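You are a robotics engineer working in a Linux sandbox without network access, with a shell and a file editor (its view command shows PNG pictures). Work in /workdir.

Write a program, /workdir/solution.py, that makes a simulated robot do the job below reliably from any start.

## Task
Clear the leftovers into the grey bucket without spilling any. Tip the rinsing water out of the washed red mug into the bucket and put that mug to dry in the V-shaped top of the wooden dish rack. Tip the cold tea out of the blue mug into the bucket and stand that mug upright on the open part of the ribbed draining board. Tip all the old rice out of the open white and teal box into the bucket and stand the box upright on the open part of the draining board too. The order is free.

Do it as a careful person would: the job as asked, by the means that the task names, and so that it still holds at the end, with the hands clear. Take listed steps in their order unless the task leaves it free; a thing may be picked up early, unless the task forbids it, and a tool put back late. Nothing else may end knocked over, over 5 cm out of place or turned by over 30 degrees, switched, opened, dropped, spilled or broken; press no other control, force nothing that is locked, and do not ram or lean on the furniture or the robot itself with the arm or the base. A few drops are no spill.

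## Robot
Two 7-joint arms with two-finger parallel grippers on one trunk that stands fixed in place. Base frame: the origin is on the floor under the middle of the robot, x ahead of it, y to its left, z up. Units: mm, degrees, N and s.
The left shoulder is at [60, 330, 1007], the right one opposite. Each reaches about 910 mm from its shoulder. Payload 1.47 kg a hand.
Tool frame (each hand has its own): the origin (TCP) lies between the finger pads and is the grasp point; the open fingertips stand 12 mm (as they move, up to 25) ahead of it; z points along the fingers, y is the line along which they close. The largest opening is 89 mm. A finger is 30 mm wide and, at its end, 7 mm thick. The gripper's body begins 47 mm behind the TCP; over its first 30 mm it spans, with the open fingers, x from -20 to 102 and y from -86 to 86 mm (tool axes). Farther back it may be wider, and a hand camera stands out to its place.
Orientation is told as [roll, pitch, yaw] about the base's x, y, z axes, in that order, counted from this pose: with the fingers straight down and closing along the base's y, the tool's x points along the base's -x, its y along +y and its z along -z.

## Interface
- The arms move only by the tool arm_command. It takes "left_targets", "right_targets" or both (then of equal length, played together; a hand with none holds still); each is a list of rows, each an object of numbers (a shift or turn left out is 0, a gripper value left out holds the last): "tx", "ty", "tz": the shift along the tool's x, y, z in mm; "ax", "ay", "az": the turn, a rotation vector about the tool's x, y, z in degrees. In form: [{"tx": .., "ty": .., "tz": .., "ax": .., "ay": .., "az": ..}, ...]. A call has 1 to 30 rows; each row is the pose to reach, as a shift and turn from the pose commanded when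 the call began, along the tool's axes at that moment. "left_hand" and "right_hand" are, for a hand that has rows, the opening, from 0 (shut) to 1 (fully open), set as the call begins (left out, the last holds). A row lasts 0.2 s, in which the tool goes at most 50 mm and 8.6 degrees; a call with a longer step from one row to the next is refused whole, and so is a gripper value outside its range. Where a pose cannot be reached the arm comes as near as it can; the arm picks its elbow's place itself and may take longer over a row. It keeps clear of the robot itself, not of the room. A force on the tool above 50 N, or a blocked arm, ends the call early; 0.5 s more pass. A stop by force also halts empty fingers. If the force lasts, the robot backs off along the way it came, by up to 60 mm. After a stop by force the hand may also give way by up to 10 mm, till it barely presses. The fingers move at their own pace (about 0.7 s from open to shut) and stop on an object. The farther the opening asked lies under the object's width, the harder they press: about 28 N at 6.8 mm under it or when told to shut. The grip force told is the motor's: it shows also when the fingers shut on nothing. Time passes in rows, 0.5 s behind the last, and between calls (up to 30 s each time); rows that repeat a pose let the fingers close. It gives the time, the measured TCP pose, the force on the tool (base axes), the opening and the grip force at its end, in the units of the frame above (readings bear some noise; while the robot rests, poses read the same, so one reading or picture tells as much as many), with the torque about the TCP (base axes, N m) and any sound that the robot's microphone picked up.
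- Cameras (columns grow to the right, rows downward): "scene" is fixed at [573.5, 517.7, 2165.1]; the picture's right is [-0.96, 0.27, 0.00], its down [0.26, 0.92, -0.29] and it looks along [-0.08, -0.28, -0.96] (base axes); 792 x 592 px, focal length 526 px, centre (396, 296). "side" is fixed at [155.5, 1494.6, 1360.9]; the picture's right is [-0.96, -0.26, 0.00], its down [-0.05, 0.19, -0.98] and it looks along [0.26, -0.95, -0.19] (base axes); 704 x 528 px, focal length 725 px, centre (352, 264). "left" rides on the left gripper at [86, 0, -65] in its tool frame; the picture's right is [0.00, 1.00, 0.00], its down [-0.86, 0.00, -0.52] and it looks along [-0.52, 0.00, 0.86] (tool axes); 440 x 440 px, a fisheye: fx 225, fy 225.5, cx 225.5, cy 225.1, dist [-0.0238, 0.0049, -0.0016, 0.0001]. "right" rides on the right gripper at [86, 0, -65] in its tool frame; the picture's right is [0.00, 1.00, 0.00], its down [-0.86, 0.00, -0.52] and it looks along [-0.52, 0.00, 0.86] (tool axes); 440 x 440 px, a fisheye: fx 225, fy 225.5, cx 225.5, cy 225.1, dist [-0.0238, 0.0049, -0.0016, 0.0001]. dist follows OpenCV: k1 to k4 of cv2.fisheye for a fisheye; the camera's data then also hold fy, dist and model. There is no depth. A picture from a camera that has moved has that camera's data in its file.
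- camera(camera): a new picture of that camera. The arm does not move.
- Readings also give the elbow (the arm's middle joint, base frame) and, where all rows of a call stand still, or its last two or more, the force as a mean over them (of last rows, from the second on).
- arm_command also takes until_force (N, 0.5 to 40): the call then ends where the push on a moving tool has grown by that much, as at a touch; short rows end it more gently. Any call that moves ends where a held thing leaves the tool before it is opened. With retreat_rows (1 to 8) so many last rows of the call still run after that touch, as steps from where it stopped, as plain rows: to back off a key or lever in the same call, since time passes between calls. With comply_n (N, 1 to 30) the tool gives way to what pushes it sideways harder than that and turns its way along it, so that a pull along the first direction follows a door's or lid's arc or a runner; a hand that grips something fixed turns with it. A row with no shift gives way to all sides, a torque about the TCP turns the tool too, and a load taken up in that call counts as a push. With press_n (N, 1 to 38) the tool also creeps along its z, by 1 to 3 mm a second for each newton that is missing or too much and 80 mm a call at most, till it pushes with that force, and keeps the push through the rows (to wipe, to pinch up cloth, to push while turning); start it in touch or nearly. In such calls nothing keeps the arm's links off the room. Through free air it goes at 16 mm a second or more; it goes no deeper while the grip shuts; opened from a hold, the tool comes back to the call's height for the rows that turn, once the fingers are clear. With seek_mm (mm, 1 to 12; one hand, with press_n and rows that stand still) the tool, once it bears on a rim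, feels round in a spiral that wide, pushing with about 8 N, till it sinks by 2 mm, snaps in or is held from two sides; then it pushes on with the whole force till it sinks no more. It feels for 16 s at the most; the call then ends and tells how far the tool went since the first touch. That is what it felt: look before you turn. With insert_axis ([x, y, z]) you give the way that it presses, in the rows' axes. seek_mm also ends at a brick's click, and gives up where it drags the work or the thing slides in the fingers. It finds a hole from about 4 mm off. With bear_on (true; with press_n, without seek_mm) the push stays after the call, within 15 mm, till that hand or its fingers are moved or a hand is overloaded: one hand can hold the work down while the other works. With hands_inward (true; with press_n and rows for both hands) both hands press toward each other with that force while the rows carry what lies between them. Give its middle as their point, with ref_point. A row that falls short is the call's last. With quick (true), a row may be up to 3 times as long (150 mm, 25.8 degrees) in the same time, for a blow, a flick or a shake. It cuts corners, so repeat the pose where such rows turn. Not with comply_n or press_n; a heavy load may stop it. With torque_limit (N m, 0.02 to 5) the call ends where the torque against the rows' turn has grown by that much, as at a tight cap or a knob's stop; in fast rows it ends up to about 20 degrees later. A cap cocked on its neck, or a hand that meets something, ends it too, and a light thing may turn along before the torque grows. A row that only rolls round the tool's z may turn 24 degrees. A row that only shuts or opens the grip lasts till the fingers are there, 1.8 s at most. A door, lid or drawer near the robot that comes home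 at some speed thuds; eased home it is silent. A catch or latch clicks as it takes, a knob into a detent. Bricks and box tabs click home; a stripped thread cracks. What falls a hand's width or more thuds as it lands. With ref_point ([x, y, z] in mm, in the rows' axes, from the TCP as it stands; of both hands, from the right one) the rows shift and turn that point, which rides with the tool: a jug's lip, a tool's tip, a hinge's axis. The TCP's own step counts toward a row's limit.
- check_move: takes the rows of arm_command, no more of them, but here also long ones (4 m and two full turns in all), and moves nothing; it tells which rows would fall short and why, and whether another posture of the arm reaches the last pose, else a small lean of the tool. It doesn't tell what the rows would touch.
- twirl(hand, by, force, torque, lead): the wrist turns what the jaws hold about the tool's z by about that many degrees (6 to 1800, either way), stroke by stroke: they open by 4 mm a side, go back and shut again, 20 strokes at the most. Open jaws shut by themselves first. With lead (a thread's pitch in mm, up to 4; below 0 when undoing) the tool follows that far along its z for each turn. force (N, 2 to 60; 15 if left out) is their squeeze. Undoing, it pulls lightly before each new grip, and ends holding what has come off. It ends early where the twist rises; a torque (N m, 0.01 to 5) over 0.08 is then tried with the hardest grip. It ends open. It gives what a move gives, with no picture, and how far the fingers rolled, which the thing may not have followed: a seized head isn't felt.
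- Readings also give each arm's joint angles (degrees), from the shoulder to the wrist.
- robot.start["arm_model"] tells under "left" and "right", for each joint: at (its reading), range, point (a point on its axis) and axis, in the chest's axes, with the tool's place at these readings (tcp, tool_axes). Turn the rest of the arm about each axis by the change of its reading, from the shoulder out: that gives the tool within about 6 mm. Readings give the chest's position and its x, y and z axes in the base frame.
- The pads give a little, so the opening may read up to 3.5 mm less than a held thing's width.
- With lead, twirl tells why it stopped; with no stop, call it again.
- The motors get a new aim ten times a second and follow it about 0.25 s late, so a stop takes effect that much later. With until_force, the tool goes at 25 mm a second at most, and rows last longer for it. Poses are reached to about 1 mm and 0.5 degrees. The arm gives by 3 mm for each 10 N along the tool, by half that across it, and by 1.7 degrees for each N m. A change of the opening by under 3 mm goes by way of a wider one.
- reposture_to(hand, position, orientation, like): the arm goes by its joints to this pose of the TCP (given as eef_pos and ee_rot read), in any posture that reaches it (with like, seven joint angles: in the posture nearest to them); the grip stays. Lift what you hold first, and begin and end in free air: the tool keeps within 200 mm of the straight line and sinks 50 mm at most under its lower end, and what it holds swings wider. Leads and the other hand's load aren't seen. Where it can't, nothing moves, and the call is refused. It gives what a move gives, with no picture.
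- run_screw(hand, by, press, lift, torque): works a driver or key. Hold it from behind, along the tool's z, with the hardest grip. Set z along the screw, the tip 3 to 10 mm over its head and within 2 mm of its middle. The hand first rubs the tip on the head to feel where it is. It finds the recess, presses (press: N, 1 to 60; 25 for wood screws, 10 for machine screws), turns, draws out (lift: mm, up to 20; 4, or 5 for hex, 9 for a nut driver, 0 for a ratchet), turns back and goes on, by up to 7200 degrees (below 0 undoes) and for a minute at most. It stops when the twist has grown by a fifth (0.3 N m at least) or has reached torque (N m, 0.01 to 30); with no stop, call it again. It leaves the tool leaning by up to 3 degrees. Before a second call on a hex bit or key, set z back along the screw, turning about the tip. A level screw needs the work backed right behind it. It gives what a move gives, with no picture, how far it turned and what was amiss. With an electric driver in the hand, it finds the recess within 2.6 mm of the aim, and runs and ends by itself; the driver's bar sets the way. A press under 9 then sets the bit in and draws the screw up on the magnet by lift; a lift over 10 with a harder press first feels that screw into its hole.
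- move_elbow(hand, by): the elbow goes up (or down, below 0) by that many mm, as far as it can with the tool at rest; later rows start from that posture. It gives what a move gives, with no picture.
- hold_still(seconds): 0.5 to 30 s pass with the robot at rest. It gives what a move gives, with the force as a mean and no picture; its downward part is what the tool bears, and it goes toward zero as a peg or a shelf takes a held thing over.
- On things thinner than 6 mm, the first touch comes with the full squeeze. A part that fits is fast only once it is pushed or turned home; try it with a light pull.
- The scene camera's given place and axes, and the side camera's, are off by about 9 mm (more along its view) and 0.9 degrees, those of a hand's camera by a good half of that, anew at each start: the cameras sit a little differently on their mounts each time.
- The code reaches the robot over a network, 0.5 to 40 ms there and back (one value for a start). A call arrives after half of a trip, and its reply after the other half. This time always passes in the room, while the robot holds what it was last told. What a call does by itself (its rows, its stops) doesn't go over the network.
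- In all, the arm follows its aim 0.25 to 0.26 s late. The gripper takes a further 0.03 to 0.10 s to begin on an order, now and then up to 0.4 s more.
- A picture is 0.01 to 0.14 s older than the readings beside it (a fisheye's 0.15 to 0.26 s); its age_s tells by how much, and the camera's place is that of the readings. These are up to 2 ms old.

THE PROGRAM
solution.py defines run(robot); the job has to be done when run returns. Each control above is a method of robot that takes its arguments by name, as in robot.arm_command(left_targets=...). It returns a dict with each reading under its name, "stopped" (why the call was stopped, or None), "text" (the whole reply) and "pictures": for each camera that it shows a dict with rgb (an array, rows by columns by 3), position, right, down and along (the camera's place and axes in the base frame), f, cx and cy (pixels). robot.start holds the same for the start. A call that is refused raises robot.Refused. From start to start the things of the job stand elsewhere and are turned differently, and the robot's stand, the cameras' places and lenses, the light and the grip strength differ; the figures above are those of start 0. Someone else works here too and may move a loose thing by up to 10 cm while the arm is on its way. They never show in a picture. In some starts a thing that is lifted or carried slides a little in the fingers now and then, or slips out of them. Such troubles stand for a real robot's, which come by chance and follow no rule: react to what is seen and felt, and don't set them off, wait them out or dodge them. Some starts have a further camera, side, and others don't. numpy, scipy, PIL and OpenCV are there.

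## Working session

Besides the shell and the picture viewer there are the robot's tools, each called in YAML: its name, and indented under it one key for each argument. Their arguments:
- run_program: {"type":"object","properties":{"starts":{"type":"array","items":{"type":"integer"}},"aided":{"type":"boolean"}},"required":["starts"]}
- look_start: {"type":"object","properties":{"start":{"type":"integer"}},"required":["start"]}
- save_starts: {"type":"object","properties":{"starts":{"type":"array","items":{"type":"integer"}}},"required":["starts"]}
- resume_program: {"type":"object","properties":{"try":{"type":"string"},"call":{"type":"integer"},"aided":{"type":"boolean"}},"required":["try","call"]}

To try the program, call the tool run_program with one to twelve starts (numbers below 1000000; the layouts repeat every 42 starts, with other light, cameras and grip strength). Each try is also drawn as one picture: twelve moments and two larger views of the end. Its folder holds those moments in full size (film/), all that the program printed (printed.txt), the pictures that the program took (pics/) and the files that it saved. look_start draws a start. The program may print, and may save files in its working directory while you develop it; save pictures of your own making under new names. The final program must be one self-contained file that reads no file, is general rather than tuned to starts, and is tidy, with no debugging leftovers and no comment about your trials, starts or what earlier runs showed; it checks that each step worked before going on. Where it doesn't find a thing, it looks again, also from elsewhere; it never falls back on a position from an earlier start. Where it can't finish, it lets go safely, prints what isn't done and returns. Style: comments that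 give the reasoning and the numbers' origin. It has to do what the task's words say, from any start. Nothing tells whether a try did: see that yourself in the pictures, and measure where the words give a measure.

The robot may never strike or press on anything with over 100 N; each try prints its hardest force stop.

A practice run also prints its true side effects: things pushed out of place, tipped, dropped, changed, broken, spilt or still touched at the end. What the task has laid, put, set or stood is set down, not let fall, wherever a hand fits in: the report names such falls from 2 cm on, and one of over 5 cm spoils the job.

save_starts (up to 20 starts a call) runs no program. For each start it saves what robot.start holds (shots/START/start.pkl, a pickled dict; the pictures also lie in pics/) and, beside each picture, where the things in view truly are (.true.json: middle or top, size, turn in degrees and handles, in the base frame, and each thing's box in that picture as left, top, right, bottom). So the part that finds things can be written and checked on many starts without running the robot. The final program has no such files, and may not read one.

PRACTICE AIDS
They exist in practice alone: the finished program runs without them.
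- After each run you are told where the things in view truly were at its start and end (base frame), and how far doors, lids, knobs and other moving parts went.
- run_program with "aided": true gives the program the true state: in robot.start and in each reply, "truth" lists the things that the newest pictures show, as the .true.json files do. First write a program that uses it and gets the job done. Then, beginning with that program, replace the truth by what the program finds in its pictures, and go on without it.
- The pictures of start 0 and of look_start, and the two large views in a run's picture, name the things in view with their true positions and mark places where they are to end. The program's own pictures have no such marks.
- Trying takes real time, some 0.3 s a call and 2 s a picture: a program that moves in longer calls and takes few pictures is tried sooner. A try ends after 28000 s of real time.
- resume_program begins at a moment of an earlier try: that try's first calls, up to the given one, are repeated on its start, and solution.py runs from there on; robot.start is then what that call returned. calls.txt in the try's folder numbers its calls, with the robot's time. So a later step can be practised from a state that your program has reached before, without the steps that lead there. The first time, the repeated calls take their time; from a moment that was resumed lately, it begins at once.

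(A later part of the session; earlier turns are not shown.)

```bash
cd /workdir; cat src/c_plan.py
```

```text
# --------------------------------------------------------------------------------------
# Planning: many candidate motions are played through at once, and the roomiest is taken
# --------------------------------------------------------------------------------------

STANDOFF = 95.0       # the hand looks from this far back along the fingers before it takes
LEAST_GAP = 4.0       # mm that every ball keeps from the room; 40 and more count as ample
CARRY_Z = BUCKET_RIM_Z + 40     # the foot of a carried thing clears the bucket and the mugs
BEAM = 400            # candidates kept from one step of a plan to the next


class Candidates:
    """Motions being planned. Each has its waypoints, the first and the latest posture, its
    worst margin so far (0 to 1), a cost, and a hold: lean and roll of the hand, how far the
    TCP is short of the thing's axis, its height over the thing's foot, and the thing's
    heading counted from the hand's."""

    def __init__(self, q, pose, hold):
        self.first, self.q, self.path, self.hold = q, q, pose[:, None], hold
        self.margin, self.cost = np.ones(len(q)), np.zeros(len(q))
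        self.label = np.arange(len(q))

    def __len__(self):
        return len(self.q)

    def __getitem__(self, index):
        part = copy.copy(self)
        part.__dict__ = {key: value[index].copy() for key, value in self.__dict__.items()}
        return part

    @property
    def pose(self):
        return self.path[:, -1].copy()

    @property
    def merit(self):
        return self.margin - self.cost

    def best(self, count=1, each=None):
        """The best ones; with each, at most so many of one label, to stay varied."""
        order = np.argsort(-self.merit, kind="stable")
        if each and len(order):
            labels = self.label[order]
            order = order[np.tril(labels[:, None] == labels).sum(1) <= each]
        return self[order[:count]]

    def branch(self, options):
        """Every candidate with every option; the options come back column by column."""
        return (self[np.repeat(np.arange(len(self)), len(options))],
                np.tile(options, (len(self), 1)).T)


@dataclass
class Plan:
    """The chosen motion: the posture it begins in, the hold, and each stage's waypoints."""
    posture: np.ndarray
    hold: np.ndarray
    merit: float
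    stages: dict


def holding_pose(foot, heading, hold):
    """Pose of the hand when the held thing stands upright on foot."""
    point = foot - level(heading) * hold[:, 2:3] + Z * hold[:, 3:4]
    return np.column_stack([point, heading, hold[:, 0], hold[:, 1]])


def in_hand(points, hold):
    """A held thing's points in the tool frame."""
    pose = holding_pose(np.zeros(3), np.zeros(len(hold)), hold)
    return (points @ turn(Z, hold[:, 4]).transpose(0, 2, 1) - pose[:, None, :3]) @ tool_axes(pose)


def backed_off(pose, distance):
    pose = pose.copy()
    pose[..., :3] -= distance * tool_axes(pose)[..., 2]
    return pose


def raised(pose, distance):
    pose = pose.copy()
    pose[..., 2] += distance
    return pose


def carried_along(path, old, new):
    """Waypoints that were planned for something at one place, for it at another."""
    return np.column_stack([new.outward(old.inward(path[:, :3])), path[:, 3] + wrap(new.yaw - old.yaw), path[:, 4:]])


def leg_turn(start, end):
    """An upper bound of the angle through which the tool turns on a leg."""
    heading, lean, roll = np.moveaxis(end[..., 3:] - start[..., 3:], -1, 0)
    return np.hypot(np.abs(heading) + np.abs(roll), lean)


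def ball_gaps(a, radii_a, b, radii_b):
    square = (a * a).sum(-1)[..., None] + (b * b).sum(-1)[..., None, :] - 2 * a @ np.swapaxes(b, -1, -2)
    return (np.sqrt(np.abs(square)) - radii_a[:, None] - radii_b).min((1, 2))


def pouring_holds(thing):
    """Holds that leave the mouth free, and their costs. The gripper's body begins 47 mm
    behind the TCP, which limits how deep a thing can be taken at each lean. A mug's handle
    has to pass between the fingers; for the rack it points at the hand, so that it ends on
    top, and the fingers stay short of the axis, so that the mug meets the V before they do."""
    if not thing.is_mug:
        lean, roll, twist = mesh([62, 70, 78], [0, 180], [0, 180]).T
        short, height = np.full_like(lean, 30), BOX_HEIGHT - 31 - (lean - 62) / 2
        return np.column_stack([lean, roll, short, height, twist]), roll / 600
    twists = np.arange(140, 221, 10)
    if not thing.to_rack:
        twists = np.r_[twists[::2], np.arange(-45, 46, 15)]
    holds = mesh([46], [0, 180], [7 if thing.to_rack else 4], [MUG_HEIGHT - 19], twists)
    return holds, (wrap(2 * holds[:, 4]) / 170) ** 2 + holds[:, 1] / 900


def moving_holds(thing):
    """Holds from above, which need little room but would be in the way of a stream. A mug
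    with no room for a finger on one side is pinched by its wall on another."""
    if thing.is_mug:
        twists = np.r_[np.arange(-40, 41, 20), np.arange(140, 221, 20)]
        holds = np.vstack([mesh([0, 20, 36], [0], [0], [MUG_HEIGHT - 22], twists),
                           mesh([0], [-90, 90], [MUG_RADIUS - 2], [MUG_HEIGHT - 20], np.arange(-120, 121, 30))])
    else:
        holds = np.vstack([mesh([0, 10], [0], [-24, 0, 24], [BOX_HEIGHT - 34], [0, 180]),
                           mesh([20, 40], [0, 180], [36], [BOX_HEIGHT - 32], [0, 180])])
    return holds, np.where(pinches(holds), 0.5, (wrap(2 * holds[:, 4]) / 200) ** 2 + holds[:, 1] / 900)


def pinches(hold):
    return np.abs(hold[..., 1]) == 90


class Planner:
    """Plans for one arm, while the other one stands still. Plans made before a grasp need
    some margin, so that they can still be adapted once the thing is in the hand."""

    def __init__(self, arm, room, other_balls, least_margin):
        self.arm, self.room, self.other, self.least_margin = arm, room, other_balls, least_margin

    def gaps(self, q, load=None, skip=(), low=False):
        """Least distance of arm, hand and load (points in the tool frame) from the room and
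        the robot. With low, the load and the fingers may touch what they are set on, and the
        load may go straight up or down however near its neighbours stand."""
        centres, radii, tcp, tool = self.arm.balls(q)
        free = len(radii) - FINGER_BALLS if low else None
        if load is not None:
            centres = np.concatenate([centres, load @ tool.transpose(0, 2, 1) + tcp[:, None]], 1)
            radii = np.r_[radii, np.full(load.shape[1], -14.0 if low else 3.0)]

        def part(begin, end=None):
            return centres[:, begin:end], radii[begin:end]
        (moving, size), (high, high_size) = part(SHOULDER), part(SHOULDER, free)
        found = [(self.room.distance(moving, skip) - size).min(1),
                 (self.room.counter_distance(high) - high_size).min(1),
                 # The robot keeps clear of itself by leaving the path, so it gets a wider berth.
                 ball_gaps(*part(WRIST), *part(0, UPPER_ARM + 1)) - 15,
                 ball_gaps(*part(len(LINK_BALLS) + 1), *part(UPPER_ARM, WRIST)) - 15,
                 ball_gaps(moving, size, *self.other) - 35]
        if "rack" in skip:
            # Inside the V there is never much room; a few mm have to count as enough.
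            found.append(3 * (self.room.rack_distance(high) - high_size).min(1) + LEAST_GAP)
        return np.min(found, 0)

    def rate(self, ways, pose, rounds, load=None, skip=(), low=False):
        """Moves every candidate to its pose and tells which of them are still sound."""
        q, miss, freedom = self.arm.solve(ways.q, pose, rounds)
        limit = np.minimum(q - self.arm.low, self.arm.high - q).min(1)
        gap = self.gaps(q, load, skip, low)
        # Near a joint's stop or a singular posture the arm swings its elbow unforeseeably.
        margin = np.min([(gap - LEAST_GAP) / 36, (limit - 3) / 21, (freedom - 0.06) / 0.13], 0)
        ways.q, ways.margin = q, np.minimum(ways.margin, margin)
        return (margin > self.least_margin) & (miss < 3)

    def advance(self, ways, to, thing=None, skip=(), low=False):
        """Adds a straight leg to the candidates and drops those that cannot go it."""
        if not len(ways):
            return ways
        ways = ways[:]
        load = None if thing is None else in_hand(thing.points, ways.hold)
        skip = (*skip, thing.name) if thing else skip
        start = ways.pose
        ways.path = np.concatenate([ways.path, to[:, None]], 1)
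        steps = np.ceil(np.maximum(np.linalg.norm(to[:, :3] - start[:, :3], axis=1) / 35,
                                   leg_turn(start, to) / 14)).clip(1)
        alive = np.ones(len(ways), bool)
        for step in range(1, int(steps.max()) + 1):
            on = np.flatnonzero(alive & (steps >= step))
            if not len(on):
                break
            part = ways[on]
            pose = start[on] + (to[on] - start[on]) * (step / steps[on, None])
            alive[on] = self.rate(part, pose, 2, None if load is None else load[on], skip, low)
            ways.cost[on] += np.abs(part.q - ways.q[on]).max(1) / 2500
            ways.q[on], ways.margin[on] = part.q, part.margin
        return ways[alive]

    def bearing(self, points):
        reach = points - self.arm.shoulder
        return np.degrees(np.arctan2(reach[..., 1], reach[..., 0]))

    def hand_gaps(self, pose, skip=()):
        """A quick test of the hand alone, before any posture is sought."""
        centres = HAND_BALLS[:, :3] @ tool_axes(pose).transpose(0, 2, 1) + pose[:, None, :3]
        return (self.room.distance(centres, skip) - HAND_BALLS[:, 3]).min(1)

    def postures(self, pose, hold, skip=()):
        """Candidates that begin at these poses, with the elbow up and to either side."""
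        seeds = mesh([-60, -30, 0, 30, 60], [-120, 0, 120])
        index = np.repeat(np.flatnonzero(self.hand_gaps(pose, skip) > LEAST_GAP), len(seeds))
        swivel, wrist = np.tile(seeds, (len(index) // len(seeds), 1)).T
        ways = Candidates(np.zeros((len(index), 7)), pose[index], hold[index])
        if not len(ways):
            return ways
        pose, ones, sense = ways.pose, np.ones(len(index)), self.arm.axes[0, 2]
        bearing = self.bearing(backed_off(pose, 250)[:, :3])
        q = np.column_stack([sense * (bearing + swivel), 5 * ones, -sense * swivel, 95 * ones,
                             0 * ones, 75 - pose[:, 4], wrist])
        ways.q, miss, _ = self.arm.solve(q, pose, 14)
        ways.label = index
        ways = ways[miss < 3]
        # Seeds that have led to one posture count once.
        ways = ways[np.unique(np.column_stack([ways.label, np.round(ways.q[:, [0, 4, 6]] / 20)]),
                              axis=0, return_index=True)[1]]
        if len(ways):
            ways = ways[self.rate(ways, ways.pose, 1, skip=skip)]
        ways.first = ways.q
        return ways

    def route(self, start, goal):
        """Postures that lead the empty hand from start to goal, or None. Two via postures are
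        improved by trial, trading the way's length against coming within 50 mm of anything."""
        rng = np.random.default_rng(0)
        best = np.linspace(start, goal, 4)
        share = np.linspace(0, 1, 11)[1:, None]
        at_ends = self.gaps(best[[0, 3]])
        for spread in (0, 30, 25, 18, 10, 6):
            ways = np.tile(best, (100 if spread else 1, 1, 1))
            ways[1:, 1:3] += spread * rng.normal(size=(len(ways) - 1, 2, 7))
            ways[1:, 1:3] = np.clip(ways[1:, 1:3], self.arm.low + 10, self.arm.high - 10)
            ways[1:, 1:3, 3] = np.clip(ways[1:, 1:3, 3], 45, 160)
            legs = np.diff(ways, axis=1)
            gap = self.gaps((ways[:, :3, None] + share * legs[:, :, None]).reshape(-1, 7)).reshape(-1, 3, 10)
            length = np.linalg.norm(legs * (1, 1, 1, 1, 0.6, 0.6, 0.4), axis=2)
            cost = (length * (1 + (np.maximum(50 - gap, 0) ** 2).mean(2) / 80)).sum(1)
            cost += 100 * np.maximum(12 - gap.min((1, 2)), 0)
            best, least = ways[cost.argmin()], gap[cost.argmin()].min()
            if spread == 0 and least > min(35, at_ends.min() - 2):
                return best[3:]
        return best[1:] if least > min(12, at_ends.min()) - 2 else None

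    # The stages of a job. Each takes candidates as the stage before has left them.

    def take(self, thing, ways):
        """From the standoff along the fingers to the thing."""
        return self.advance(ways, backed_off(ways.pose, -STANDOFF), skip=(thing.name,)).best(2 * BEAM, each=4)

    def lift(self, thing, ways):
        pose = ways.pose
        pose[:, 2] = CARRY_Z + ways.hold[:, 3]
        return self.advance(ways, pose, thing, low=True).best(BEAM, each=3)

    def to_bucket(self, thing, ways):
        bucket = self.room.bucket.point
        ways, (veer,) = ways.branch(mesh([-50, -25, 0, 25, 50]))
        heading = ways.pose[:, 3] + wrap(self.bearing(bucket) + veer - ways.pose[:, 3])
        foot = bucket + Z * (CARRY_Z - COUNTER_Z) - level(heading) * 15
        return self.advance(ways, holding_pose(foot, heading, ways.hold), thing).best(BEAM, each=4)

    def tip(self, thing, ways):
        """A roll of the hand while it comes nearly level. The hand stays above the mouth and
        the lip is on its far side, so nothing runs over it."""
        ways, (side, lean) = ways.branch(mesh([-1, 1], [72, 84]))
        grip = ways.hold[:, 0]
        lean = np.maximum(lean, thing.tilt + 1 - grip)
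        roll = np.degrees(np.arccos(np.clip(
            (cosd(thing.tilt) - cosd(grip) * cosd(lean)) / (sind(grip) * sind(lean)), -1, 1)))
        return self.swing(thing, ways, lean, ways.pose[:, 5] + side * roll).best(BEAM // 2, each=3)

    def right(self, thing, ways):
        """Back upright, the short way."""
        roll = ways.pose[:, 5]
        return self.swing(thing, ways, ways.hold[:, 0], roll + wrap(ways.hold[:, 1] - roll))

    def swing(self, thing, ways, lean, roll):
        """Turns the hand in four legs. The mouth stays over the bucket's middle, a little to
        the side that the stream leaves, and nothing comes within 35 mm of the rim's height."""
        ways.aim = np.column_stack([lean, roll])
        for legs_left in (4, 3, 2, 1):
            pose = ways.pose
            pose[:, 4:] += (ways.aim - pose[:, 4:]) / legs_left
            axes = tool_axes(pose).transpose(0, 2, 1)
            foot, mouth = np.moveaxis(in_hand(np.array([0 * Z, thing.height * Z]), ways.hold) @ axes, 1, 0)
            lowest = np.minimum((in_hand(thing.points, ways.hold) @ axes)[..., 2].min(1),
                                ((HAND_BALLS[:, :3] @ axes)[..., 2] - HAND_BALLS[:, 3]).min(1))
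            pose[:, :3] = self.room.bucket.point - mouth - 30 * (mouth - foot) / thing.height
            pose[:, 2] = BUCKET_RIM_Z + 35 - lowest
            ways = self.advance(ways, pose, thing)
        return ways

    def free_spots(self, thing, middle, half, step):
        """Feet and headings with the thing inside a rectangle of the sink's frame and clear of
        all else, and costs for coming near the border or a neighbour."""
        spots = mesh(*(np.arange(-(h // step), h // step + 1) * step + m for m, h in zip(middle, half)),
                     [0], np.arange(-180, 180, 15))
        body = spots[:, None, :3] + thing.points @ turn(Z, spots[:, 3]).transpose(0, 2, 1)
        inside = (half - np.abs(body[:, thing.points[:, 2] == 0, :2] - middle)).min((1, 2))
        spots, body, inside = spots[inside > 4], body[inside > 4], inside[inside > 4]
        gap = self.room.distance(self.room.sink.outward(body), (thing.name,)).min(1)
        costs = np.maximum(22 - inside, 0) / 70 + np.maximum(45 - gap, 0) / 70
        spots, costs = spots[gap > 12], costs[gap > 12]
        return self.room.sink.outward(spots[:, :3]), spots[:, 3] + self.room.sink.yaw, costs

    def to_spots(self, thing, ways, feet, yaws, costs):
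        """Level to over one of the spots. Hands that point away from the shoulder reach best,
        so a spread of those is tried."""
        ways, (spot,) = ways.best(30, each=1).branch(mesh(np.arange(len(feet))))
        spot = spot.astype(int)
        heading = ways.pose[:, 3] + wrap(yaws[spot] - ways.hold[:, 4] - ways.pose[:, 3])
        ways.cost += costs[spot]
        ways.down = holding_pose(feet[spot], heading, ways.hold)
        rank = (np.abs(wrap(heading - self.bearing(feet[spot]))) / 200 - ways.merit
                + 0.3 * np.random.default_rng(0).random(len(spot)))
        ways = ways[np.argsort(rank)[:8 * BEAM]]
        if len(ways):
            ways = ways[np.minimum(self.hand_gaps(ways.down, (thing.name,)), self.hand_gaps(
                backed_off(ways.down, STANDOFF), (thing.name,))) > 2 * LEAST_GAP][:BEAM]
        above = ways.down.copy()
        above[:, 2] = ways.pose[:, 2]
        return self.advance(ways, above, thing)

    def to_board(self, thing, ways):
        """The first of two things goes to the far corner, to leave room for the second."""
        feet, yaws, costs = self.free_spots(thing, BOARD_MIDDLE, BOARD_HALF, 16)
        if any(not (other.done or other.to_rack or other is thing) for other in self.room.things):
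            costs += 0.5 - (self.room.sink.inward(feet)[:, :2] - BOARD_MIDDLE) @ (0.9, -0.4) / 130
        return self.to_spots(thing, ways, feet, yaws, costs)

    def to_rack(self, thing, ways):
        """The mug is laid along the V, handle up and mouth toward the robot."""
        rack = self.room.rack
        ways, (along, front) = ways.best(60, each=2).branch(mesh([-105, -75, -45, -15], [0, 90]))
        lean, roll, short, height, _ = ways.hold.T
        now = ways.pose
        seat = np.column_stack([along - (height - MUG_HEIGHT / 2), np.full(len(ways), SEAT[0]), SEAT[1] + short])
        ways.down = np.column_stack([rack.outward(seat), now[:, 3] + wrap(rack.yaw - now[:, 3]), 90 - lean,
                                     now[:, 5] + wrap(roll + 180 - now[:, 5])])
        ways.cost += np.maximum(-75 - along, 0) / 300
        # Up first, as the near wing is higher than the bucket, and perhaps round the tap's front.
        up = now.copy()
        up[:, :2] += (ways.down[:, :2] - now[:, :2]) * 0.3 - level(rack.yaw)[:2] * front[:, None]
        up[:, 2] = ways.down[:, 2] + 135
        up[:, 4] = (now[:, 4] + ways.down[:, 4]) / 2
        ways = self.advance(ways, up, thing)
        return self.advance(ways, raised(ways.down, 135), thing)

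    def stand(self, thing, ways, skip=()):
        """Down, and back along the fingers."""
        ways = self.advance(ways, ways.down, thing, skip, low=True)
        return self.advance(ways, backed_off(ways.pose, STANDOFF), None, (*skip, thing.name), low=True)

    def lay(self, thing, ways):
        return self.stand(thing, ways, ("rack",))

    def hoist(self, thing, ways):
        """Just off the worktop, or over the neighbours."""
        ways, (rise,) = ways.branch(mesh([40, CARRY_Z - COUNTER_Z]))
        ways.cost += rise / 1000
        return self.advance(ways, raised(ways.pose, rise), thing, low=True)

    def shift(self, thing, ways):
        """To one of the places that a regrasp has been planned for, turning either way."""
        ways, (x, y, yaw, cost) = ways.best(40, each=2).branch(thing.better_places)
        ways.cost += cost
        heading = ways.pose[:, 3] + wrap(yaw - ways.hold[:, 4] - ways.pose[:, 3])
        ways.down = holding_pose(np.column_stack([x, y, np.full_like(x, COUNTER_Z)]), heading, ways.hold)
        ways, (extra,) = ways.branch(mesh([-360, 0, 360]))
        ways.down[:, 3] += extra
        ways = ways[np.abs(ways.down[:, 3] - ways.pose[:, 3]) < 230]
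        above = ways.down.copy()
        above[:, 2] = ways.pose[:, 2]
        return self.advance(ways, above, thing)

    def play(self, thing, ways, stages):
        """The candidates that get through the stages, and where each stage ends in their paths."""
        ends = [0]
        for stage in stages:
            if len(ways):
                ways = getattr(self, stage)(thing, ways)
            ends.append(ways.path.shape[1] - 1)
        return ways, ends

    def choose(self, thing, ways, stages):
        ways, ends = self.play(thing, ways, stages)
        if not len(ways):
            return None
        best = ways.best()
        return Plan(best.first[0], best.hold[0], best.merit[0],
                    {stage: best.path[0, a:b + 1] for stage, a, b in zip(stages, ends, ends[1:])})

    def standoffs(self, thing, feet, yaws, holds, costs):
        grasp = holding_pose(feet, wrap(yaws - holds[:, 4]), holds)
        ways = self.postures(backed_off(grasp, STANDOFF), holds, (thing.name,))
        ways.cost = costs[ways.label]
        return ways

    def from_place(self, thing, holds, costs, stages, near):
        """A plan for the thing where it stands, if possible from a posture like near."""
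        ways = self.standoffs(thing, thing.place.point, thing.place.yaw, holds, costs)
        ways.cost += np.minimum(np.abs(ways.q - near).max(1), 60) / 400
        return self.choose(thing, ways, stages)

    def direct(self, thing, near):
        """All that is left to do with the thing, in one hold."""
        return self.from_place(thing, *pouring_holds(thing), thing.stages, near)

    def regrasp(self, thing, near):
        """Sets the thing down turned and shifted, so that it can then be done in one hold."""
        feet, yaws, costs = self.free_spots(thing, *thing.home, 40)
        holds, _ = pouring_holds(thing)
        holds = holds[wrap(2 * holds[:, 4]) == 0]
        spot, hold = mesh(np.arange(len(feet)), np.arange(len(holds))).astype(int).T
        veer = np.abs(wrap(yaws[spot] - holds[hold, 4] - self.bearing(feet[spot])))
        costs = costs[spot] + np.linalg.norm(feet[spot] - thing.place.point, axis=1) / 1000
        keep = np.argsort(costs + veer / 100 + 0.4 * np.random.default_rng(0).random(len(spot)))[:250]
        spot = spot[keep]
        ways = self.standoffs(thing, feet[spot], yaws[spot], holds[hold[keep]], costs[keep])
        ways = self.play(thing, ways, thing.stages)[0].best(15, each=1)
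        if not len(ways):
            return None
        spot = spot[ways.label]
        thing.better_places = np.column_stack([feet[spot, :2], yaws[spot], 1 - ways.merit])
        return self.from_place(thing, *moving_holds(thing), ("take", "hoist", "shift", "stand"), near)

    def viewpoint(self, target, near, avoid):
        """A posture in which the camera has the target a little above the picture's middle,
        and is not where it has looked from before (avoid); None if there is none."""
        heading, lean, distance = mesh(self.bearing(target) + np.arange(-60, 61, 20), [15, 35, 55], [260, 340]).T
        pose = np.column_stack([np.zeros((len(lean), 3)), heading, lean, 0 * lean])
        axes = tool_axes(pose)
        eye = target - distance[:, None] * (axes @ (-sind(15), 0, cosd(15)))
        pose[:, :3] = eye - axes @ CAMERA_PLACE
        ways = self.postures(pose, np.zeros((len(pose), 5)))
        ways.cost = np.abs(ways.q - near).max(1) / 300
        for place in avoid:
            ways.cost += np.maximum(1.5 - np.linalg.norm(eye[ways.label] - place, axis=1) / 120, 0)
        return ways.best().q[0] if len(ways) else None
```

```bash
cd /workdir; cat src/d_see.py
```

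```text
# --------------------------------------------------------------------------------------
# Seeing: shapes of known size are moved about until they match the hand cameras' pictures
# --------------------------------------------------------------------------------------

COLOURS = ("red", "blue", "teal", "wood", "pale", "dark")


def soft(value, middle, width):
    """Goes from 0 to 1 as the value passes the middle."""
    return 0.5 + 0.5 * np.tanh((value - middle) / width)


def colour_maps(rgb):
    """How much each pixel is of each of the COLOURS. Ratios of the channels do not change
    with the light, and the cast is taken from the palest pixels, which are the white sink
    and the white gripper."""
    light = np.log(cv2.GaussianBlur(rgb.astype(np.float32), (0, 0), 0.7) + 8)
    warm, cool, value = light[..., 0] - light[..., 1], light[..., 2] - light[..., 1], light.mean(-1)
    white = np.percentile(value, 93)
    pale = (value > white - 0.5) & (np.hypot(warm, cool) < 0.2)
    if pale.any():
        warm, cool = warm - np.median(warm[pale]), cool - np.median(cool[pale])
    grey = 1 - soft(np.hypot(warm, cool), 0.2, 0.06)
    return np.dstack([
        soft(warm + 0.9 * cool, 0.15, 0.08) * soft(warm, 0.25, 0.08),
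        soft(cool, 0.1, 0.05) * soft(-warm, 0.14, 0.06),
        soft(-warm - 2.5 * np.abs(cool), 0.15, 0.1),
        soft(-cool, 0.17, 0.06) * soft(warm, 0.08, 0.04),
        grey * soft(value, white - 0.9, 0.15),
        1 - soft(value, white - 0.85, 0.15)]).astype(np.float32)


def edge_field(rgb):
    """Each pixel's edge as a complex number of length up to 1 with twice the angle of its
    gradient, so that both polarities agree and mere texture averages out."""
    smooth = cv2.GaussianBlur(np.sqrt(rgb.astype(np.float32)), (0, 0), 0.8)
    gradient = np.gradient(smooth, axis=1) + 1j * np.gradient(smooth, axis=0)
    field = (gradient ** 2).sum(-1) / ((np.abs(gradient) ** 2).sum(-1) + 0.35)
    return np.dstack([field.real, field.imag]).astype(np.float32)


class View:
    """A fisheye picture, ready for matching at a coarse and at a fine scale."""

    def __init__(self, picture, eye, axes, whole=False):
        self.picture, self.eye, self.axes = picture, eye, axes
        rgb = np.asarray(picture["rgb"])
        row, column = np.indices(rgb.shape[:2])
        row, column = row - picture["cy"], column - picture["cx"]
        # Left out are the black corners, and the gripper, which fills the lowest part.
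        usable = cv2.erode((rgb.max(-1) > 5).astype(np.uint8), np.ones((3, 3))) | (np.hypot(row, column) < 215)
        usable = usable & (np.hypot(row, column) < 240)
        if not whole:
            usable = usable & (row < 125) & ((row < 32 + 2 * np.maximum(np.abs(column) - 125, 0))
                                             | (np.abs(column) < 68))
        maps = np.dstack([edge_field(rgb), 2 * colour_maps(rgb) - 1]) * usable[..., None]
        self.usable = usable.astype(np.float32)
        self.maps = {blur: [cv2.GaussianBlur(maps[..., k].astype(np.float32), (0, 0), blur)
                            for k in range(maps.shape[2])] for blur in (COARSE, FINE)}

    def project(self, points):
        """Pixels as complex numbers, by OpenCV's fisheye model."""
        x, y, z = np.moveaxis(((points - self.eye) @ self.axes).astype(np.float32), -1, 0)
        off = np.hypot(x, y) + 1e-6
        angle = np.minimum(np.arctan2(off, z), 1.6)
        k = np.asarray(self.picture["dist"], np.float32)
        square = angle * angle
        scale = angle * (1 + square * (k[0] + square * (k[1] + square * (k[2] + square * k[3])))) / off
        return (x * scale * self.picture["f"] + self.picture["cx"]
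                + 1j * (y * scale * self.picture["fy"] + self.picture["cy"]))

    def without(self, points):
        """The same picture, blind to what lies in the outline of these points."""
        pixels = self.project(points)
        hull = cv2.convexHull(np.column_stack([pixels.real, pixels.imag]).round().astype(np.int32))
        rest = copy.copy(self)
        rest.usable = cv2.erode(cv2.fillConvexPoly(self.usable.copy(), hull, 0), np.ones((3, 3)))
        return rest

    @staticmethod
    def sample(image, pixels):
        return cv2.remap(image, pixels.real.astype(np.float32), pixels.imag.astype(np.float32), cv2.INTER_LINEAR)

    def match(self, shape, axes, origins, blur):
        """For a batch of poses of the shape: the sum of its probes' agreements (-1 to 1
        each) and how many of them are in view, both weighted."""
        maps = self.maps[blur]
        eyes = rotate(axes.transpose(0, 2, 1), self.eye - origins)
        total, seen = np.zeros(len(axes)), np.zeros(len(axes))
        for probes in shape:
            points = probes.points @ axes.transpose(0, 2, 1) + origins[:, None]
            pixels = self.project(points)
            weight = self.sample(self.usable, pixels) * probes.weight / len(probes.points)
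            if probes.normals is not None:
                sight = eyes[:, None] - probes.points
                facing = (sight * probes.normals).sum(-1) / np.linalg.norm(sight, axis=-1)
                weight = weight * np.clip(1.5 - 6 * np.abs(facing) if probes.outline else 4 * facing - 0.2, 0, 1)
            if probes.colour:
                agreement = probes.sign * self.sample(maps[2 + COLOURS.index(probes.colour)], pixels)
            else:
                along = self.project(points + probes.tangents @ axes.transpose(0, 2, 1)) - pixels
                along = (along / (np.abs(along) + 1e-6)) ** 2
                agreement = -(self.sample(maps[0], pixels) * along.real + self.sample(maps[1], pixels) * along.imag)
            total += (weight * agreement).sum(1)
            seen += weight.sum(1)
        return total, seen


COARSE, FINE = 2.5, 0.8       # blur in pixels for finding a shape, and for measuring it


@dataclass
class Probes:
    """Points of a shape that should lie on an edge along their tangents, or have a colour
    (with sign -1, lack it). With normals they count only when seen from that side or, as
    the outline of a round wall, when the sight grazes them."""
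    points: np.ndarray
    tangents: np.ndarray = None
    colour: str = None
    sign: float = 1.0
    normals: np.ndarray = None
    weight: float = 1.0
    outline: bool = False


def strokes(lines, spacing):
    """Evenly spaced points on straight lines, and their directions."""
    points, tangents = [], []
    for start, end in np.array(lines, float):
        length = np.linalg.norm(end - start)
        count = max(round(length / spacing), 1)
        points.append(start + (np.arange(count)[:, None] + 0.5) / count * (end - start))
        tangents.append(np.tile((end - start) / length, (count, 1)))
    return np.vstack(points), np.vstack(tangents)


def circle(radius, z, count, **options):
    return Probes(ring(radius, z, count), np.cross(Z, ring(1, 0, count)), **options)


def rate_poses(shape, views, axes, origins, blur):
    """Mean agreement over the views, and the share of the shape that they show. A little
    weight on no agreement keeps a barely seen pose from winning."""
    total, seen = np.zeros((2, len(axes)))
    for begin in range(0, len(axes), 3000):
        part = slice(begin, begin + 3000)
        for view in views:
            agreement, count = view.match(shape, axes[part], origins[part], blur)
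            total[part] += agreement
            seen[part] += count
    whole = sum(probes.weight for probes in shape)
    return total / (seen + 0.15 * whole), seen / whole


def fit(shape, views, pose_of, grid, steps, tries=4):
    """The parameters that match best. The grid is searched in blurred pictures, then its
    best few peaks are climbed in ever smaller steps. Gives them with their agreement and
    the share seen."""
    steps = np.array(steps, float)
    scores = rate_poses(shape, views, *pose_of(grid), COARSE)[0]
    around = mesh(*[[0, -1, 1] if step else [0] for step in steps]) * steps
    found = []
    for _ in range(tries):
        best = grid[scores.argmax()]
        scores[(np.abs(grid - best) <= 2.5 * steps).all(1)] = -np.inf
        for blur, scale in ((COARSE, 0.5), (FINE, 0.25), (FINE, 0.12), (FINE, 0.05)):
            for _ in range(8):
                score, seen = rate_poses(shape, views, *pose_of(best + scale * around), blur)
                pick = score.argmax()
                best = best + scale * around[pick]
                if pick == 0:
                    break
        found.append((best, score[pick], seen[pick]))
    return max(found, key=lambda one: one[1])


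def upright(places):
    """Poses from rows of x, y and heading, standing on the worktop."""
    return turn(Z, places[:, 2]), np.column_stack([places[:, :2], np.full(len(places), COUNTER_Z)])


def camera_shift(pictures):
    """How far the camera sits from its nominal place, in its own axes, going by where it sees
    the open fingers. They are black and the same in all pictures, so they stand out in the
    brightest value of each pixel. The mount's error in angle is mostly taken up too."""
    picture = dict(pictures[0], rgb=np.max([one["rgb"] for one in pictures], 0))
    outline = np.array([((-12, 44.4, 11.4), (12, 44.4, 11.4)), ((-14.5, 44.4, 8), (-14.5, 44.4, -16)),
                        ((15, 47.5, 11.1), (15, 50.5, 11.1)), ((15, 51.65, 10), (15, 51.65, 0)),
                        ((15, 52.7, -5), (15, 52.7, -20))])
    fingers = [Probes(*strokes(np.vstack([outline, outline * (1, -1, 1)]), 1.5))]
    shift, score, _ = fit(fingers, [View(picture, CAMERA_PLACE, CAMERA_AXES, whole=True)],
                          lambda shifts: (np.tile(np.eye(3), (len(shifts), 1, 1)), -shifts @ CAMERA_AXES.T),
                          mesh(np.arange(-12, 13, 1.5), np.arange(-12, 13, 1.5), np.arange(-21, 22, 3)), (1.5, 1.5, 3))
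    NOTE("shift", shift, score)
    return shift if score > 0.4 else np.zeros(3)


def wall(radius, heights, count, inside=False):
    """Points on a round wall, and their normals."""
    points = np.vstack([ring(radius, z, count) for z in heights])
    return dict(points=points, normals=points * (1, 1, 0) / (-radius if inside else radius))


def mug_shape(colour):
    """Glazed in its colour outside, and white on the rim and inside."""
    outline = wall(MUG_RADIUS, (25, 55, 80), 16)
    return [circle(MUG_RADIUS, MUG_HEIGHT - 1, 28, weight=2), circle(MUG_RADIUS - 3, MUG_HEIGHT, 20),
            Probes(**outline, tangents=np.tile(Z, (48, 1)), outline=True, weight=5),
            Probes(**wall(MUG_RADIUS, (30, 60, 84), 12), colour=colour, weight=4),
            Probes(**wall(MUG_RADIUS - 3, (84,), 12, inside=True), colour=colour, sign=-1)]


def handle_shape(colour):
    bow = np.array([(42, 0, 77), (54, 0, 79), (66, 0, 73), (72, 0, 60), (69, 0, 45), (58, 0, 30), (42, 0, 20)])
    points, tangents = strokes(np.stack([bow[:-1], bow[1:]], 1), 4)
    sides = np.vstack([points + 6.5 * Y, points - 6.5 * Y])
    return [Probes(points, colour=colour), Probes(sides, np.vstack([tangents, tangents]), weight=0.7)]


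def rectangle(length, width, z):
    corners = np.array([(1, 1, 0), (-1, 1, 0), (-1, -1, 0), (1, -1, 0)]) * (length / 2, width / 2, 0) + z * Z
    return np.stack([corners, np.roll(corners, -1, 0)], 1)


def box_shape():
    """White, with a teal band at the foot of its wide faces. The flaps lean in, so the dark
    opening is smaller than the body."""
    def faces(along, across, heights):
        wide = mesh(along, [-1, 1], heights)
        narrow = mesh([-1, 1], across, heights)
        return dict(points=np.vstack([wide, narrow]) * (BOX_LENGTH / 2, BOX_WIDTH / 2, 1),
                    normals=np.vstack([wide * Y, narrow * X]))
    foot, along = strokes(rectangle(BOX_LENGTH, BOX_WIDTH, 1), 14)
    corners = faces([-1, 1], [-1, 1], [25, 60, 95, 125])
    return [Probes(*strokes(rectangle(*BOX_MOUTH, BOX_HEIGHT - 1), 6), weight=3),
            Probes(foot, along, normals=np.cross(along, Z)),
            Probes(**corners, tangents=np.tile(Z, (32, 1)), weight=2),
            Probes(mesh(np.linspace(-42, 42, 6), [-10, 10], [BOX_HEIGHT]), colour="pale", sign=-1),
            Probes(**faces([-0.8, -0.3, 0.3, 0.8], [-0.5, 0.5], [135, 150]), colour="wood", sign=-1, weight=2),
            Probes(**faces([-0.8, -0.4, 0, 0.4, 0.8], [], [12, 24]), colour="teal", weight=1.5)]


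def sink_shape():
    """The white sink's front and left edges, against the wooden worktop."""
    def border(inset):
        return strokes([((inset, -950, 4), (inset, -inset, 4)), ((inset, -inset, 4), (420, -inset, 4))], 18)
    left = strokes([((10, 0, 4), (330, 0, 4))], 12)
    return [Probes(*border(0)), Probes(*left, weight=0.5), Probes(border(16)[0], colour="wood", sign=-1),
            Probes(border(-16)[0], colour="wood"), Probes(left[0] + 16 * Y, colour="wood", weight=0.5),
            Probes(left[0] - 16 * Y, colour="wood", sign=-1, weight=0.5)]


def bucket_shape():
    rim = BUCKET_RIM_Z - COUNTER_Z
    return [circle(BUCKET_RADIUS, rim, 60), circle(BUCKET_RADIUS - 6, rim, 60),
            Probes(ring(BUCKET_RADIUS - 30, rim, 24), colour="dark", weight=0.3)]


def rack_shape():
    """The outer edges of the rails, the frames at both ends, and free space round them."""
    def rails(*places):
        return strokes([((-175, y, z), (195, y, z)) for y, z in places], 14)

    def frames(x):
        return strokes([((x, -30, 168), (x, -125, 270))], 10)
    front = strokes([((-197, 110, 25), (-197, -120, 262)), ((-182, 25, 150), (-182, 130, 238))], 14)[0]
    return [Probes(*rails((190, 79), (141, 238)), weight=3), Probes(*rails((-130, 274))),
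            Probes(*frames(-203), weight=0.5), Probes(*frames(-191), weight=0.5), Probes(*frames(207), weight=0.3),
            Probes(rails((180, 75), (132, 234), (-120, 262))[0], colour="wood"),
            Probes(front, colour="wood", weight=0.5),
            Probes(rails((204, 79), (-145, 290))[0], colour="wood", sign=-1),
            Probes(np.vstack([frames(-222)[0], frames(232)[0]]), colour="wood", sign=-1, weight=0.5)]


def search(shape, views, middle, half, step, yaws=(0,), yaw_step=0):
    """The best place for a shape on the worktop, within a square and among the headings,
    with its agreement. What is mostly out of view does not count as found."""
    reach = np.arange(-(half // step), half // step + 1) * step
    found, score, seen = fit(shape, views, upright, mesh(middle[0] + reach, middle[1] + reach, yaws),
                             (step, step, yaw_step))
    return Place(*found), score * min(seen / 0.2, 1)


def handle_heading(colour, views, place, yaws):
    """Where the mug's colour sticks out of its body's outline, and how clearly. A handle that
    the body hides says nothing, so what counts is the sum and not the mean."""
    body = place.outward(np.vstack([ring(MUG_RADIUS + 2, z, 24) for z in (0, MUG_HEIGHT)]))
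    axes, origins = upright(mesh([place.x], [place.y], yaws))
    scores = sum(view.without(body).match(handle_shape(colour), axes, origins, FINE)[0] for view in views)
    return wrap(yaws[scores.argmax()]), scores.max()


def find_thing(thing, views, middle, half):
    """Where the thing stands upright, or None."""
    if thing.is_mug:
        place, score = search(mug_shape(thing.colour), views, middle, half, 7)
        place.yaw, handle = handle_heading(thing.colour, views, place, np.arange(-180, 180, 1.5))
        NOTE("find", thing.name, place, score, handle)
        if handle < 0.1:
            # A hidden handle is where it was, unless the mug has been moved.
            if thing.place is None or place.apart(thing.place) > 10:
                return None
            place.yaw = thing.place.yaw
    else:
        place, score = search(box_shape(), views, middle, half, 10, np.arange(0, 180, 12), 12)
        NOTE("find", thing.name, place, score)
        if thing.place is not None:
            place.yaw = thing.place.yaw + wrap(2 * (place.yaw - thing.place.yaw)) / 2
    return place if score > 0.25 else None


def find_sink(views):
    """Its front left corner lies before the robot's left shoulder."""
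    place, score = search(sink_shape(), views, (300, 410), 160, 12, np.arange(-8, 9, 2), 2)
    NOTE("sink", place, score)
    return place if score > 0.45 else None


def find_bucket(views, middle, half):
    place, score = search(bucket_shape(), views, middle, half, 7)
    NOTE("bucket", place, score)
    return place if score > 0.2 else None


def find_rack(views, middle, half):
    place, score = search(rack_shape(), views, middle, half, 10, np.arange(-30, 31, 3), 3)
    NOTE("rack", place, score)
    return place if score > 0.35 else None


def lies_in_rack(thing, views, rack):
    """Whether the mug is seen lying along the V, down in its seat."""
    def lying(seats):
        axes = turn(Z, rack.yaw + seats[:, 3]) @ turn(Y, -90.0)
        return axes, rack.outward(seats[:, :3]) - axes[..., 2] * MUG_HEIGHT / 2
    grid = mesh(np.arange(-170, 171, 8), SEAT[0] + np.arange(-8, 9, 8), SEAT[1] + np.arange(-8, 9, 8), [0])
    seat, score, _ = fit(mug_shape(thing.colour), views, lying, grid, (8, 8, 8, 8))
    NOTE("lying", seat, score)
    return score > 0.25 and np.hypot(*(seat[1:3] - SEAT)) < 20
```

```bash
cd /workdir; cat src/e_act.py src/f_job.py
```

```text
# --------------------------------------------------------------------------------------
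# Driving an arm
# --------------------------------------------------------------------------------------

FINGERS_DOWN = np.diag([-1.0, 1.0, -1.0])     # the pose from which readings count their angles
FULL_OPENING, PINCH_OPENING = 89.0, 32.0


class Stopped(Exception):
    """A move ended before its last row."""


class Hand:
    """One arm with its gripper and camera. Both hands share the latest readings."""

    def __init__(self, robot, side, readings):
        self.robot, self.side, self.readings = robot, side, readings
        self.arm = Arm(robot.start, side)
        self.camera_shift = np.zeros(3)
        self.trail = []       # the waypoints that it has gone through since it last hopped

    def read(self, name):
        return np.array(self.readings[f"{self.side}_{name}"], float)

    @property
    def q(self):
        return self.read("joint angles")

    @property
    def tcp(self):
        return self.read("eef_pos")

    @property
    def axes(self):
        return Rotation.from_euler("xyz", self.read("ee_rot"), degrees=True).as_matrix() @ FINGERS_DOWN

    @property
    def pose(self):
        """The measured pose, with its angles counted on from those of the last waypoint."""
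        last, axes = self.trail[-1], self.axes
        lean = np.degrees(np.arccos(np.clip(-axes[2, 2], -1, 1)))
        heading = np.degrees(np.arctan2(axes[1, 2], axes[0, 2]))
        if lean < 5:
            heading, lean = last[3], last[4]
        rest = tool_axes(np.r_[0, 0, 0, heading, lean, 0]).T @ axes
        angles = np.array([heading, lean, np.degrees(np.arctan2(rest[1, 0], rest[0, 0]))])
        return np.r_[self.tcp, last[3:] + wrap(angles - last[3:])]

    def call(self, control, **arguments):
        reply = getattr(self.robot, control)(**arguments)
        self.readings.update(reply)
        return reply["stopped"]

    def rows(self, poses, **options):
        """Plays the poses, one to a row. They are counted from the measured pose, so the
        arm's sag does not add up from call to call."""
        tcp, axes = self.tcp, self.axes
        shifts = (poses[:, :3] - tcp) @ axes
        turns = Rotation.from_matrix(axes.T @ tool_axes(poses)).as_rotvec(degrees=True)
        options[f"{self.side}_targets"] = [dict(zip(("tx", "ty", "tz", "ax", "ay", "az"), row.tolist()))
                                           for row in np.hstack([shifts, turns])]
        return self.call("arm_command", **options)

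    def follow(self, waypoints, speed=170.0, rate=32.0, **options):
        """Goes through the waypoints, easing in and out of every leg so that nothing slops.
        speed (mm/s) and rate (degrees/s) are the peaks, 1.5 times the means."""
        for end in waypoints:
            start = self.trail[-1]
            seconds = 1.5 * max(np.linalg.norm(end[:3] - start[:3]) / speed, leg_turn(start, end) / rate)
            parts = int(seconds // 5.4) + 1
            t = np.linspace(0, 1, int(seconds / parts / 0.2) + 3)[1:]
            for part in range(parts):
                share = (part + np.r_[t * t * (3 - 2 * t), 1]) / parts
                why = self.rows(start + share[:30, None] * (end - start), **options)
                if why or np.linalg.norm(self.tcp - start[:3] - share[-1] * (end - start)[:3]) > 12:
                    self.trail.append(self.pose)
                    raise Stopped(why or "the arm has left its path")
            self.trail.append(end)

    def hop(self, goal):
        """Goes to a posture along the straight line in joint space, in stages so short that
        the arm has no other way to take."""
        start = self.q
        stages = int(np.abs((goal - start) * (1, 1, 1, 1, 0.7, 0.7, 0.35)).max() // 35) + 1
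        for share in np.arange(1, stages + 1) / stages:
            q = start + share * (goal - start)
            tcp, tool = self.arm.forward(q[None])[:2]
            angles = Rotation.from_matrix(tool[0] @ FINGERS_DOWN).as_euler("xyz", degrees=True)
            why = self.call("reposture_to", hand=self.side, position=tcp[0].tolist(),
                            orientation=angles.tolist(), like=q.tolist())
            if why:
                raise Stopped(why)

    def grip(self, opening):
        """Five rows give the fingers time for their whole stroke."""
        self.call("arm_command", **{f"{self.side}_targets": [{}] * 5,
                                    f"{self.side}_hand": min(opening / FULL_OPENING, 1.0)})

    def touch_down(self, pose):
        """Lowers the load till it stands. It may have slid in the fingers, so the search
        begins 30 mm over the planned height; 3 N are well above the noise of the force."""
        self.follow([raised(pose, 30)], speed=100)
        for _ in range(2):
            why = self.rows(np.array([raised(self.trail[-1], -1.5 * row) for row in range(1, 23)]), until_force=3.0)
            self.trail.append(np.r_[self.tcp, pose[3:]])
            if why:
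                return
        raise Stopped("there is nothing to set it on")

    def look(self):
        """A picture is up to 0.26 s old, so the arm rests first."""
        self.call("hold_still", seconds=0.6)
        picture = self.robot.camera(camera=self.side)["pictures"][self.side]
        axes = self.axes @ CAMERA_AXES
        return View(picture, self.tcp + self.axes @ CAMERA_PLACE + axes @ self.camera_shift, axes)


# --------------------------------------------------------------------------------------
# The job
# --------------------------------------------------------------------------------------

# Postures in which the hands stay 300 mm over the worktop and between them see all of it.
# They rest close to their shoulders, out of each other's way.
REST = {"left": np.array([-35, -55, 0, 119, 0, 101, 0.0]), "right": np.array([10, -55, 0, 119, 0, 101, 0.0])}
SURVEY = [("left", (-45, -41, 0, 110, 0, 77, 0)), ("right", (38, -28, 0, 102, 0, 80, 0)),
          ("right", (22, -13, 0, 89, 0, 86, 0)), ("right", (8, -49, 0, 125, 0, 56, 0)), ("right", REST["right"]),
          ("left", (25, -41, 0, 110, 0, 84, 0)), ("left", (-10, -28, 0, 102, 0, 74, 0)), ("left", REST["left"])]
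MOST_TRIES = 9        # for each thing; a regrasp, or finding it moved, takes one


class Job:
    def __init__(self, robot):
        readings = dict(robot.start)
        self.robot = robot
        self.hands = {side: Hand(robot, side, readings) for side in ("left", "right")}
        self.room = Room([Thing("red mug", "right", "red", is_mug=True, to_rack=True),
                          Thing("blue mug", "left", "blue", is_mug=True),
                          Thing("rice box", "left", "teal", is_mug=False)])

    def other(self, hand):
        return self.hands["left" if hand.side == "right" else "right"]

    def planner(self, hand, least_margin=0.0):
        other = self.other(hand)
        centres, radii = other.arm.balls(other.q[None])[:2]
        return Planner(hand.arm, self.room, (centres[0], radii), least_margin)

    def go(self, hand, posture):
        if np.abs(hand.q - posture).max() < 5:
            return hand.hop(posture)
        route = self.planner(hand).route(hand.q, posture)
        if route is None:
            raise Stopped("the arm has no free way")
        for via in route:
            hand.hop(via)

    def rest(self, hand):
        if np.abs(hand.q - REST[hand.side]).max() > 10:
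            self.go(hand, REST[hand.side])

    def survey(self):
        """Finds the sink, the bucket and the rack, which all planning needs, and then the
        things. If one of the three is missed, the round is made again a little aside."""
        room, views = self.room, {"left": [], "right": []}
        for aside in (0, 8, -8):
            for side, posture in SURVEY:
                self.hands[side].hop(np.add(posture, (aside, 0, 0, 0, 0, aside / 2, 0)))
                views[side].append(self.hands[side].look())
            for side, hand in self.hands.items():
                change = camera_shift([view.picture for view in views[side]]) - hand.camera_shift
                hand.camera_shift += change
                for view in views[side]:
                    view.eye = view.eye + view.axes @ change
            every = views["left"] + views["right"]
            room.sink = find_sink(every)
            if room.sink:
                room.bucket = find_bucket(every, room.sink.outward(BASIN_MIDDLE), 110)
                room.rack = find_rack(views["right"], room.sink.outward(RACK_MIDDLE), 130)
            if room.sink and room.bucket and room.rack:
                for thing in room.things:
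                    thing.place = find_thing(thing, views[thing.hand], room.sink.outward([*thing.home[0], 0]), 250)
                return True
        return False

    def seek(self, hand, target, find):
        """Looks down on the target from one place after another, till find gives something."""
        views = []
        for _ in range(3):
            posture = self.planner(hand, 0.3).viewpoint(target, hand.q, [view.eye for view in views])
            if posture is None:
                break
            self.go(hand, posture)
            views.append(hand.look())
            found = find(views)
            if found:
                return found
        return None

    def locate(self, thing, near=None):
        """Looks for a thing where it should be, and then on all the surfaces it may be on."""
        homes = [self.room.sink.outward([*middle, 0]) for middle in (thing.home[0], BOARD_MIDDLE)]
        place = None
        for spot in ([] if near is None else [near]) + homes[:1 if thing.to_rack else 2]:
            place = place or self.seek(self.hands[thing.hand], np.r_[spot[:2], COUNTER_Z + thing.height],
                                       lambda views: find_thing(thing, views, spot, 220))
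        thing.place = place

    def plan(self, things):
        """The first of the things that can be done in one hold, else one that can be set down
        for a better hold. Narrow plans are taken only if there are no others."""
        for least_margin in (0.12, 0.0):
            for way in (Planner.direct, Planner.regrasp):
                for thing in things:
                    hand = self.hands[thing.hand]
                    plan = way(self.planner(hand, least_margin), thing, hand.q)
                    if plan:
                        return thing, plan
        return things[0], None

    def holds(self, thing, plan):
        """By the opening; the pads give by up to 3.5 mm."""
        width = self.hands[thing.hand].read("grip_width")
        return 1.2 < width < 14 if pinches(plan.hold) else thing.width - 9 < width < thing.width + 5

    def take(self, thing, plan):
        """Takes the thing if it is still where it was seen; someone may have moved it."""
        hand, planned = self.hands[thing.hand], thing.place
        self.go(hand, plan.posture)
        hand.trail = [plan.stages["take"][0]]
        seen = find_thing(thing, [hand.look()], planned.point, 130)
        if seen is None or seen.apart(planned) > 12 or abs(wrap(seen.yaw - planned.yaw)) > (12 if thing.is_mug else 5):
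            print(f"The {thing.name} is not where it was.")
            thing.place = seen or planned
            self.locate(thing, thing.place.point)
            return False
        thing.place = seen
        if thing.is_mug:
            # A mug is round, so the hand need not follow a small turn.
            plan.hold[4] += wrap(seen.yaw - planned.yaw)
            seen = Place(seen.x, seen.y, planned.yaw)
        for stage in list(plan.stages)[:2]:
            plan.stages[stage] = carried_along(plan.stages[stage], planned, seen)
        standoff, grasp = plan.stages.pop("take")
        if pinches(plan.hold):
            hand.grip(PINCH_OPENING)
        hand.follow([standoff], speed=60)
        hand.follow([grasp], speed=40, until_force=6.0)
        hand.grip(0)
        if not self.holds(thing, plan):
            raise Stopped("the fingers have not closed on it")
        return True

    def replan(self, thing, plan, stages):
        """New waypoints for what is left to do, from where the hand is."""
        hand = self.hands[thing.hand]
        ways = Candidates(hand.q[None], hand.trail[-1][None], plan.hold[None])
        new = self.planner(hand).choose(thing, ways, stages)
        if new is None:
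            raise Stopped("there is no way on in this hold")
        plan.stages = new.stages

    def look_past(self, thing, plan):
        """A view of what the held thing leaves free."""
        hand = self.hands[thing.hand]
        return hand.look().without(in_hand(thing.points * 1.15, plan.hold[None])[0] @ hand.axes.T + hand.tcp)

    def carry(self, thing, plan):
        """Plays the stages. The bucket and the rack are loose, so they are looked at again
        when the hand is over them."""
        hand, room = self.hands[thing.hand], self.room
        while True:
            stages = tuple(plan.stages)
            stage, path = stages[0], plan.stages.pop(stages[0])
            if stage in ("stand", "lay"):
                return self.set_down(thing, plan, path[1])
            hand.follow(path[1:], speed=100 if stage in ("lift", "hoist") else 170, rate=20 if stage == "tip" else 32)
            NOTE("stage", stage)
            if stage == "tip":
                hand.call("hold_still", seconds=3.0)
            if not self.holds(thing, plan):
                raise Stopped("it has slipped out")
            if stage == "tip":
                thing.emptied = True
            if stage == "to_bucket":
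                bucket = find_bucket([self.look_past(thing, plan)], room.bucket.point, 110)
                if bucket and bucket.apart(room.bucket) > 15:
                    room.bucket = bucket
                    self.replan(thing, plan, stages)
            if stage == "to_rack":
                rack = find_rack([self.look_past(thing, plan)], room.rack.point, 110)
                if rack and (rack.apart(room.rack) > 15 or abs(rack.yaw - room.rack.yaw) > 4):
                    room.rack = rack
                    self.replan(thing, plan, stages)

    def set_down(self, thing, plan, pose):
        """Sets the thing down, lets go and draws the hand back along its fingers."""
        hand = self.hands[thing.hand]
        hand.touch_down(pose)
        NOTE("down", hand.tcp - pose[:3])
        if abs(wrap(pose[5] - plan.hold[1])) > 90:
            # In the V the fingers open only as far as they must, and clear of the slats.
            thing.place = None
            hand.follow([raised(hand.trail[-1], 3)])
            hand.grip(thing.width + 6)
        else:
            foot = pose[:3] + level(pose[3]) * plan.hold[2]
            thing.place = Place(foot[0], foot[1], pose[3] + plan.hold[4])
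            hand.grip(PINCH_OPENING if pinches(plan.hold) else FULL_OPENING)
        hand.follow([backed_off(hand.trail[-1], STANDOFF)], speed=70)
        hand.grip(FULL_OPENING)

    def give_up(self, thing, plan):
        """After a stop. What is still held goes back the way it came, which is known to be free."""
        hand = self.hands[thing.hand]
        last = hand.tcp
        if len(hand.trail) > 3 and self.holds(thing, plan):
            grasp = hand.trail[2]
            hand.follow(hand.trail[-2:2:-1])
            self.set_down(thing, plan, grasp)
            last = thing.place.point
        elif hand.trail:
            hand.grip(PINCH_OPENING if pinches(plan.hold) else FULL_OPENING)
            hand.follow([backed_off(hand.pose, STANDOFF)], speed=70)
            hand.grip(FULL_OPENING)
        self.locate(thing, last)

    def inspect(self, thing):
        """Sees whether the thing is where it is to end."""
        hand, room = self.hands[thing.hand], self.room
        if thing.to_rack and thing.place is None:
            seat = room.rack.outward([-60, *SEAT])
            thing.done = thing.emptied and bool(self.seek(hand, seat, lambda views: lies_in_rack(thing, views, room.rack)))
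            return
        self.locate(thing, thing.place.point)
        if thing.place and thing.emptied and not thing.to_rack:
            foot = room.sink.inward(thing.place.outward(thing.points[thing.points[:, 2] == 0]))
            thing.done = bool((np.abs(foot[:, :2] - BOARD_MIDDLE) < BOARD_HALF + 6).all())

    def attempt(self, things):
        hand = self.hands[things[0].hand]
        self.rest(self.other(hand))
        for thing in things:
            if thing.place is None:
                thing.tries += 1
                self.locate(thing)
        things = [thing for thing in things if thing.place]
        if not things:
            return
        thing, plan = self.plan(things)
        thing.tries += 1
        if plan is None:
            print(f"No way to take the {thing.name} was found.")
            thing.tries += 2
            return self.locate(thing, thing.place.point)
        NOTE("plan", thing.name, plan.hold, plan.merit, list(plan.stages))
        hand.trail = []
        try:
            if self.take(thing, plan):
                self.carry(thing, plan)
            else:
                return
        except (Stopped, self.robot.Refused) as why:
            print(f"Stopped with the {thing.name}: {why}")
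            return self.give_up(thing, plan)
        self.inspect(thing)

    def work(self):
        """The red mug goes first, as it stands on the board that the others need."""
        for side in ("right", "left"):
            while things := [thing for thing in self.room.things
                             if thing.hand == side and not thing.done and thing.tries < MOST_TRIES]:
                try:
                    self.attempt(things)
                except (Stopped, self.robot.Refused) as why:
                    print(f"Stopped: {why}")
                    things[0].tries += 1
            self.rest(self.hands[side])


def run(robot):
    job = Job(robot)
    try:
        if job.survey():
            job.work()
        else:
            print("The sink, the bucket or the rack was not found.")
    except (Stopped, robot.Refused) as why:
        print(f"Stopped: {why}")
    for thing in job.room.things:
        print(f"The {thing.name} is " + ("emptied and in its place." if thing.done else
                                         "emptied but not in its place." if thing.emptied else "not emptied."))
```

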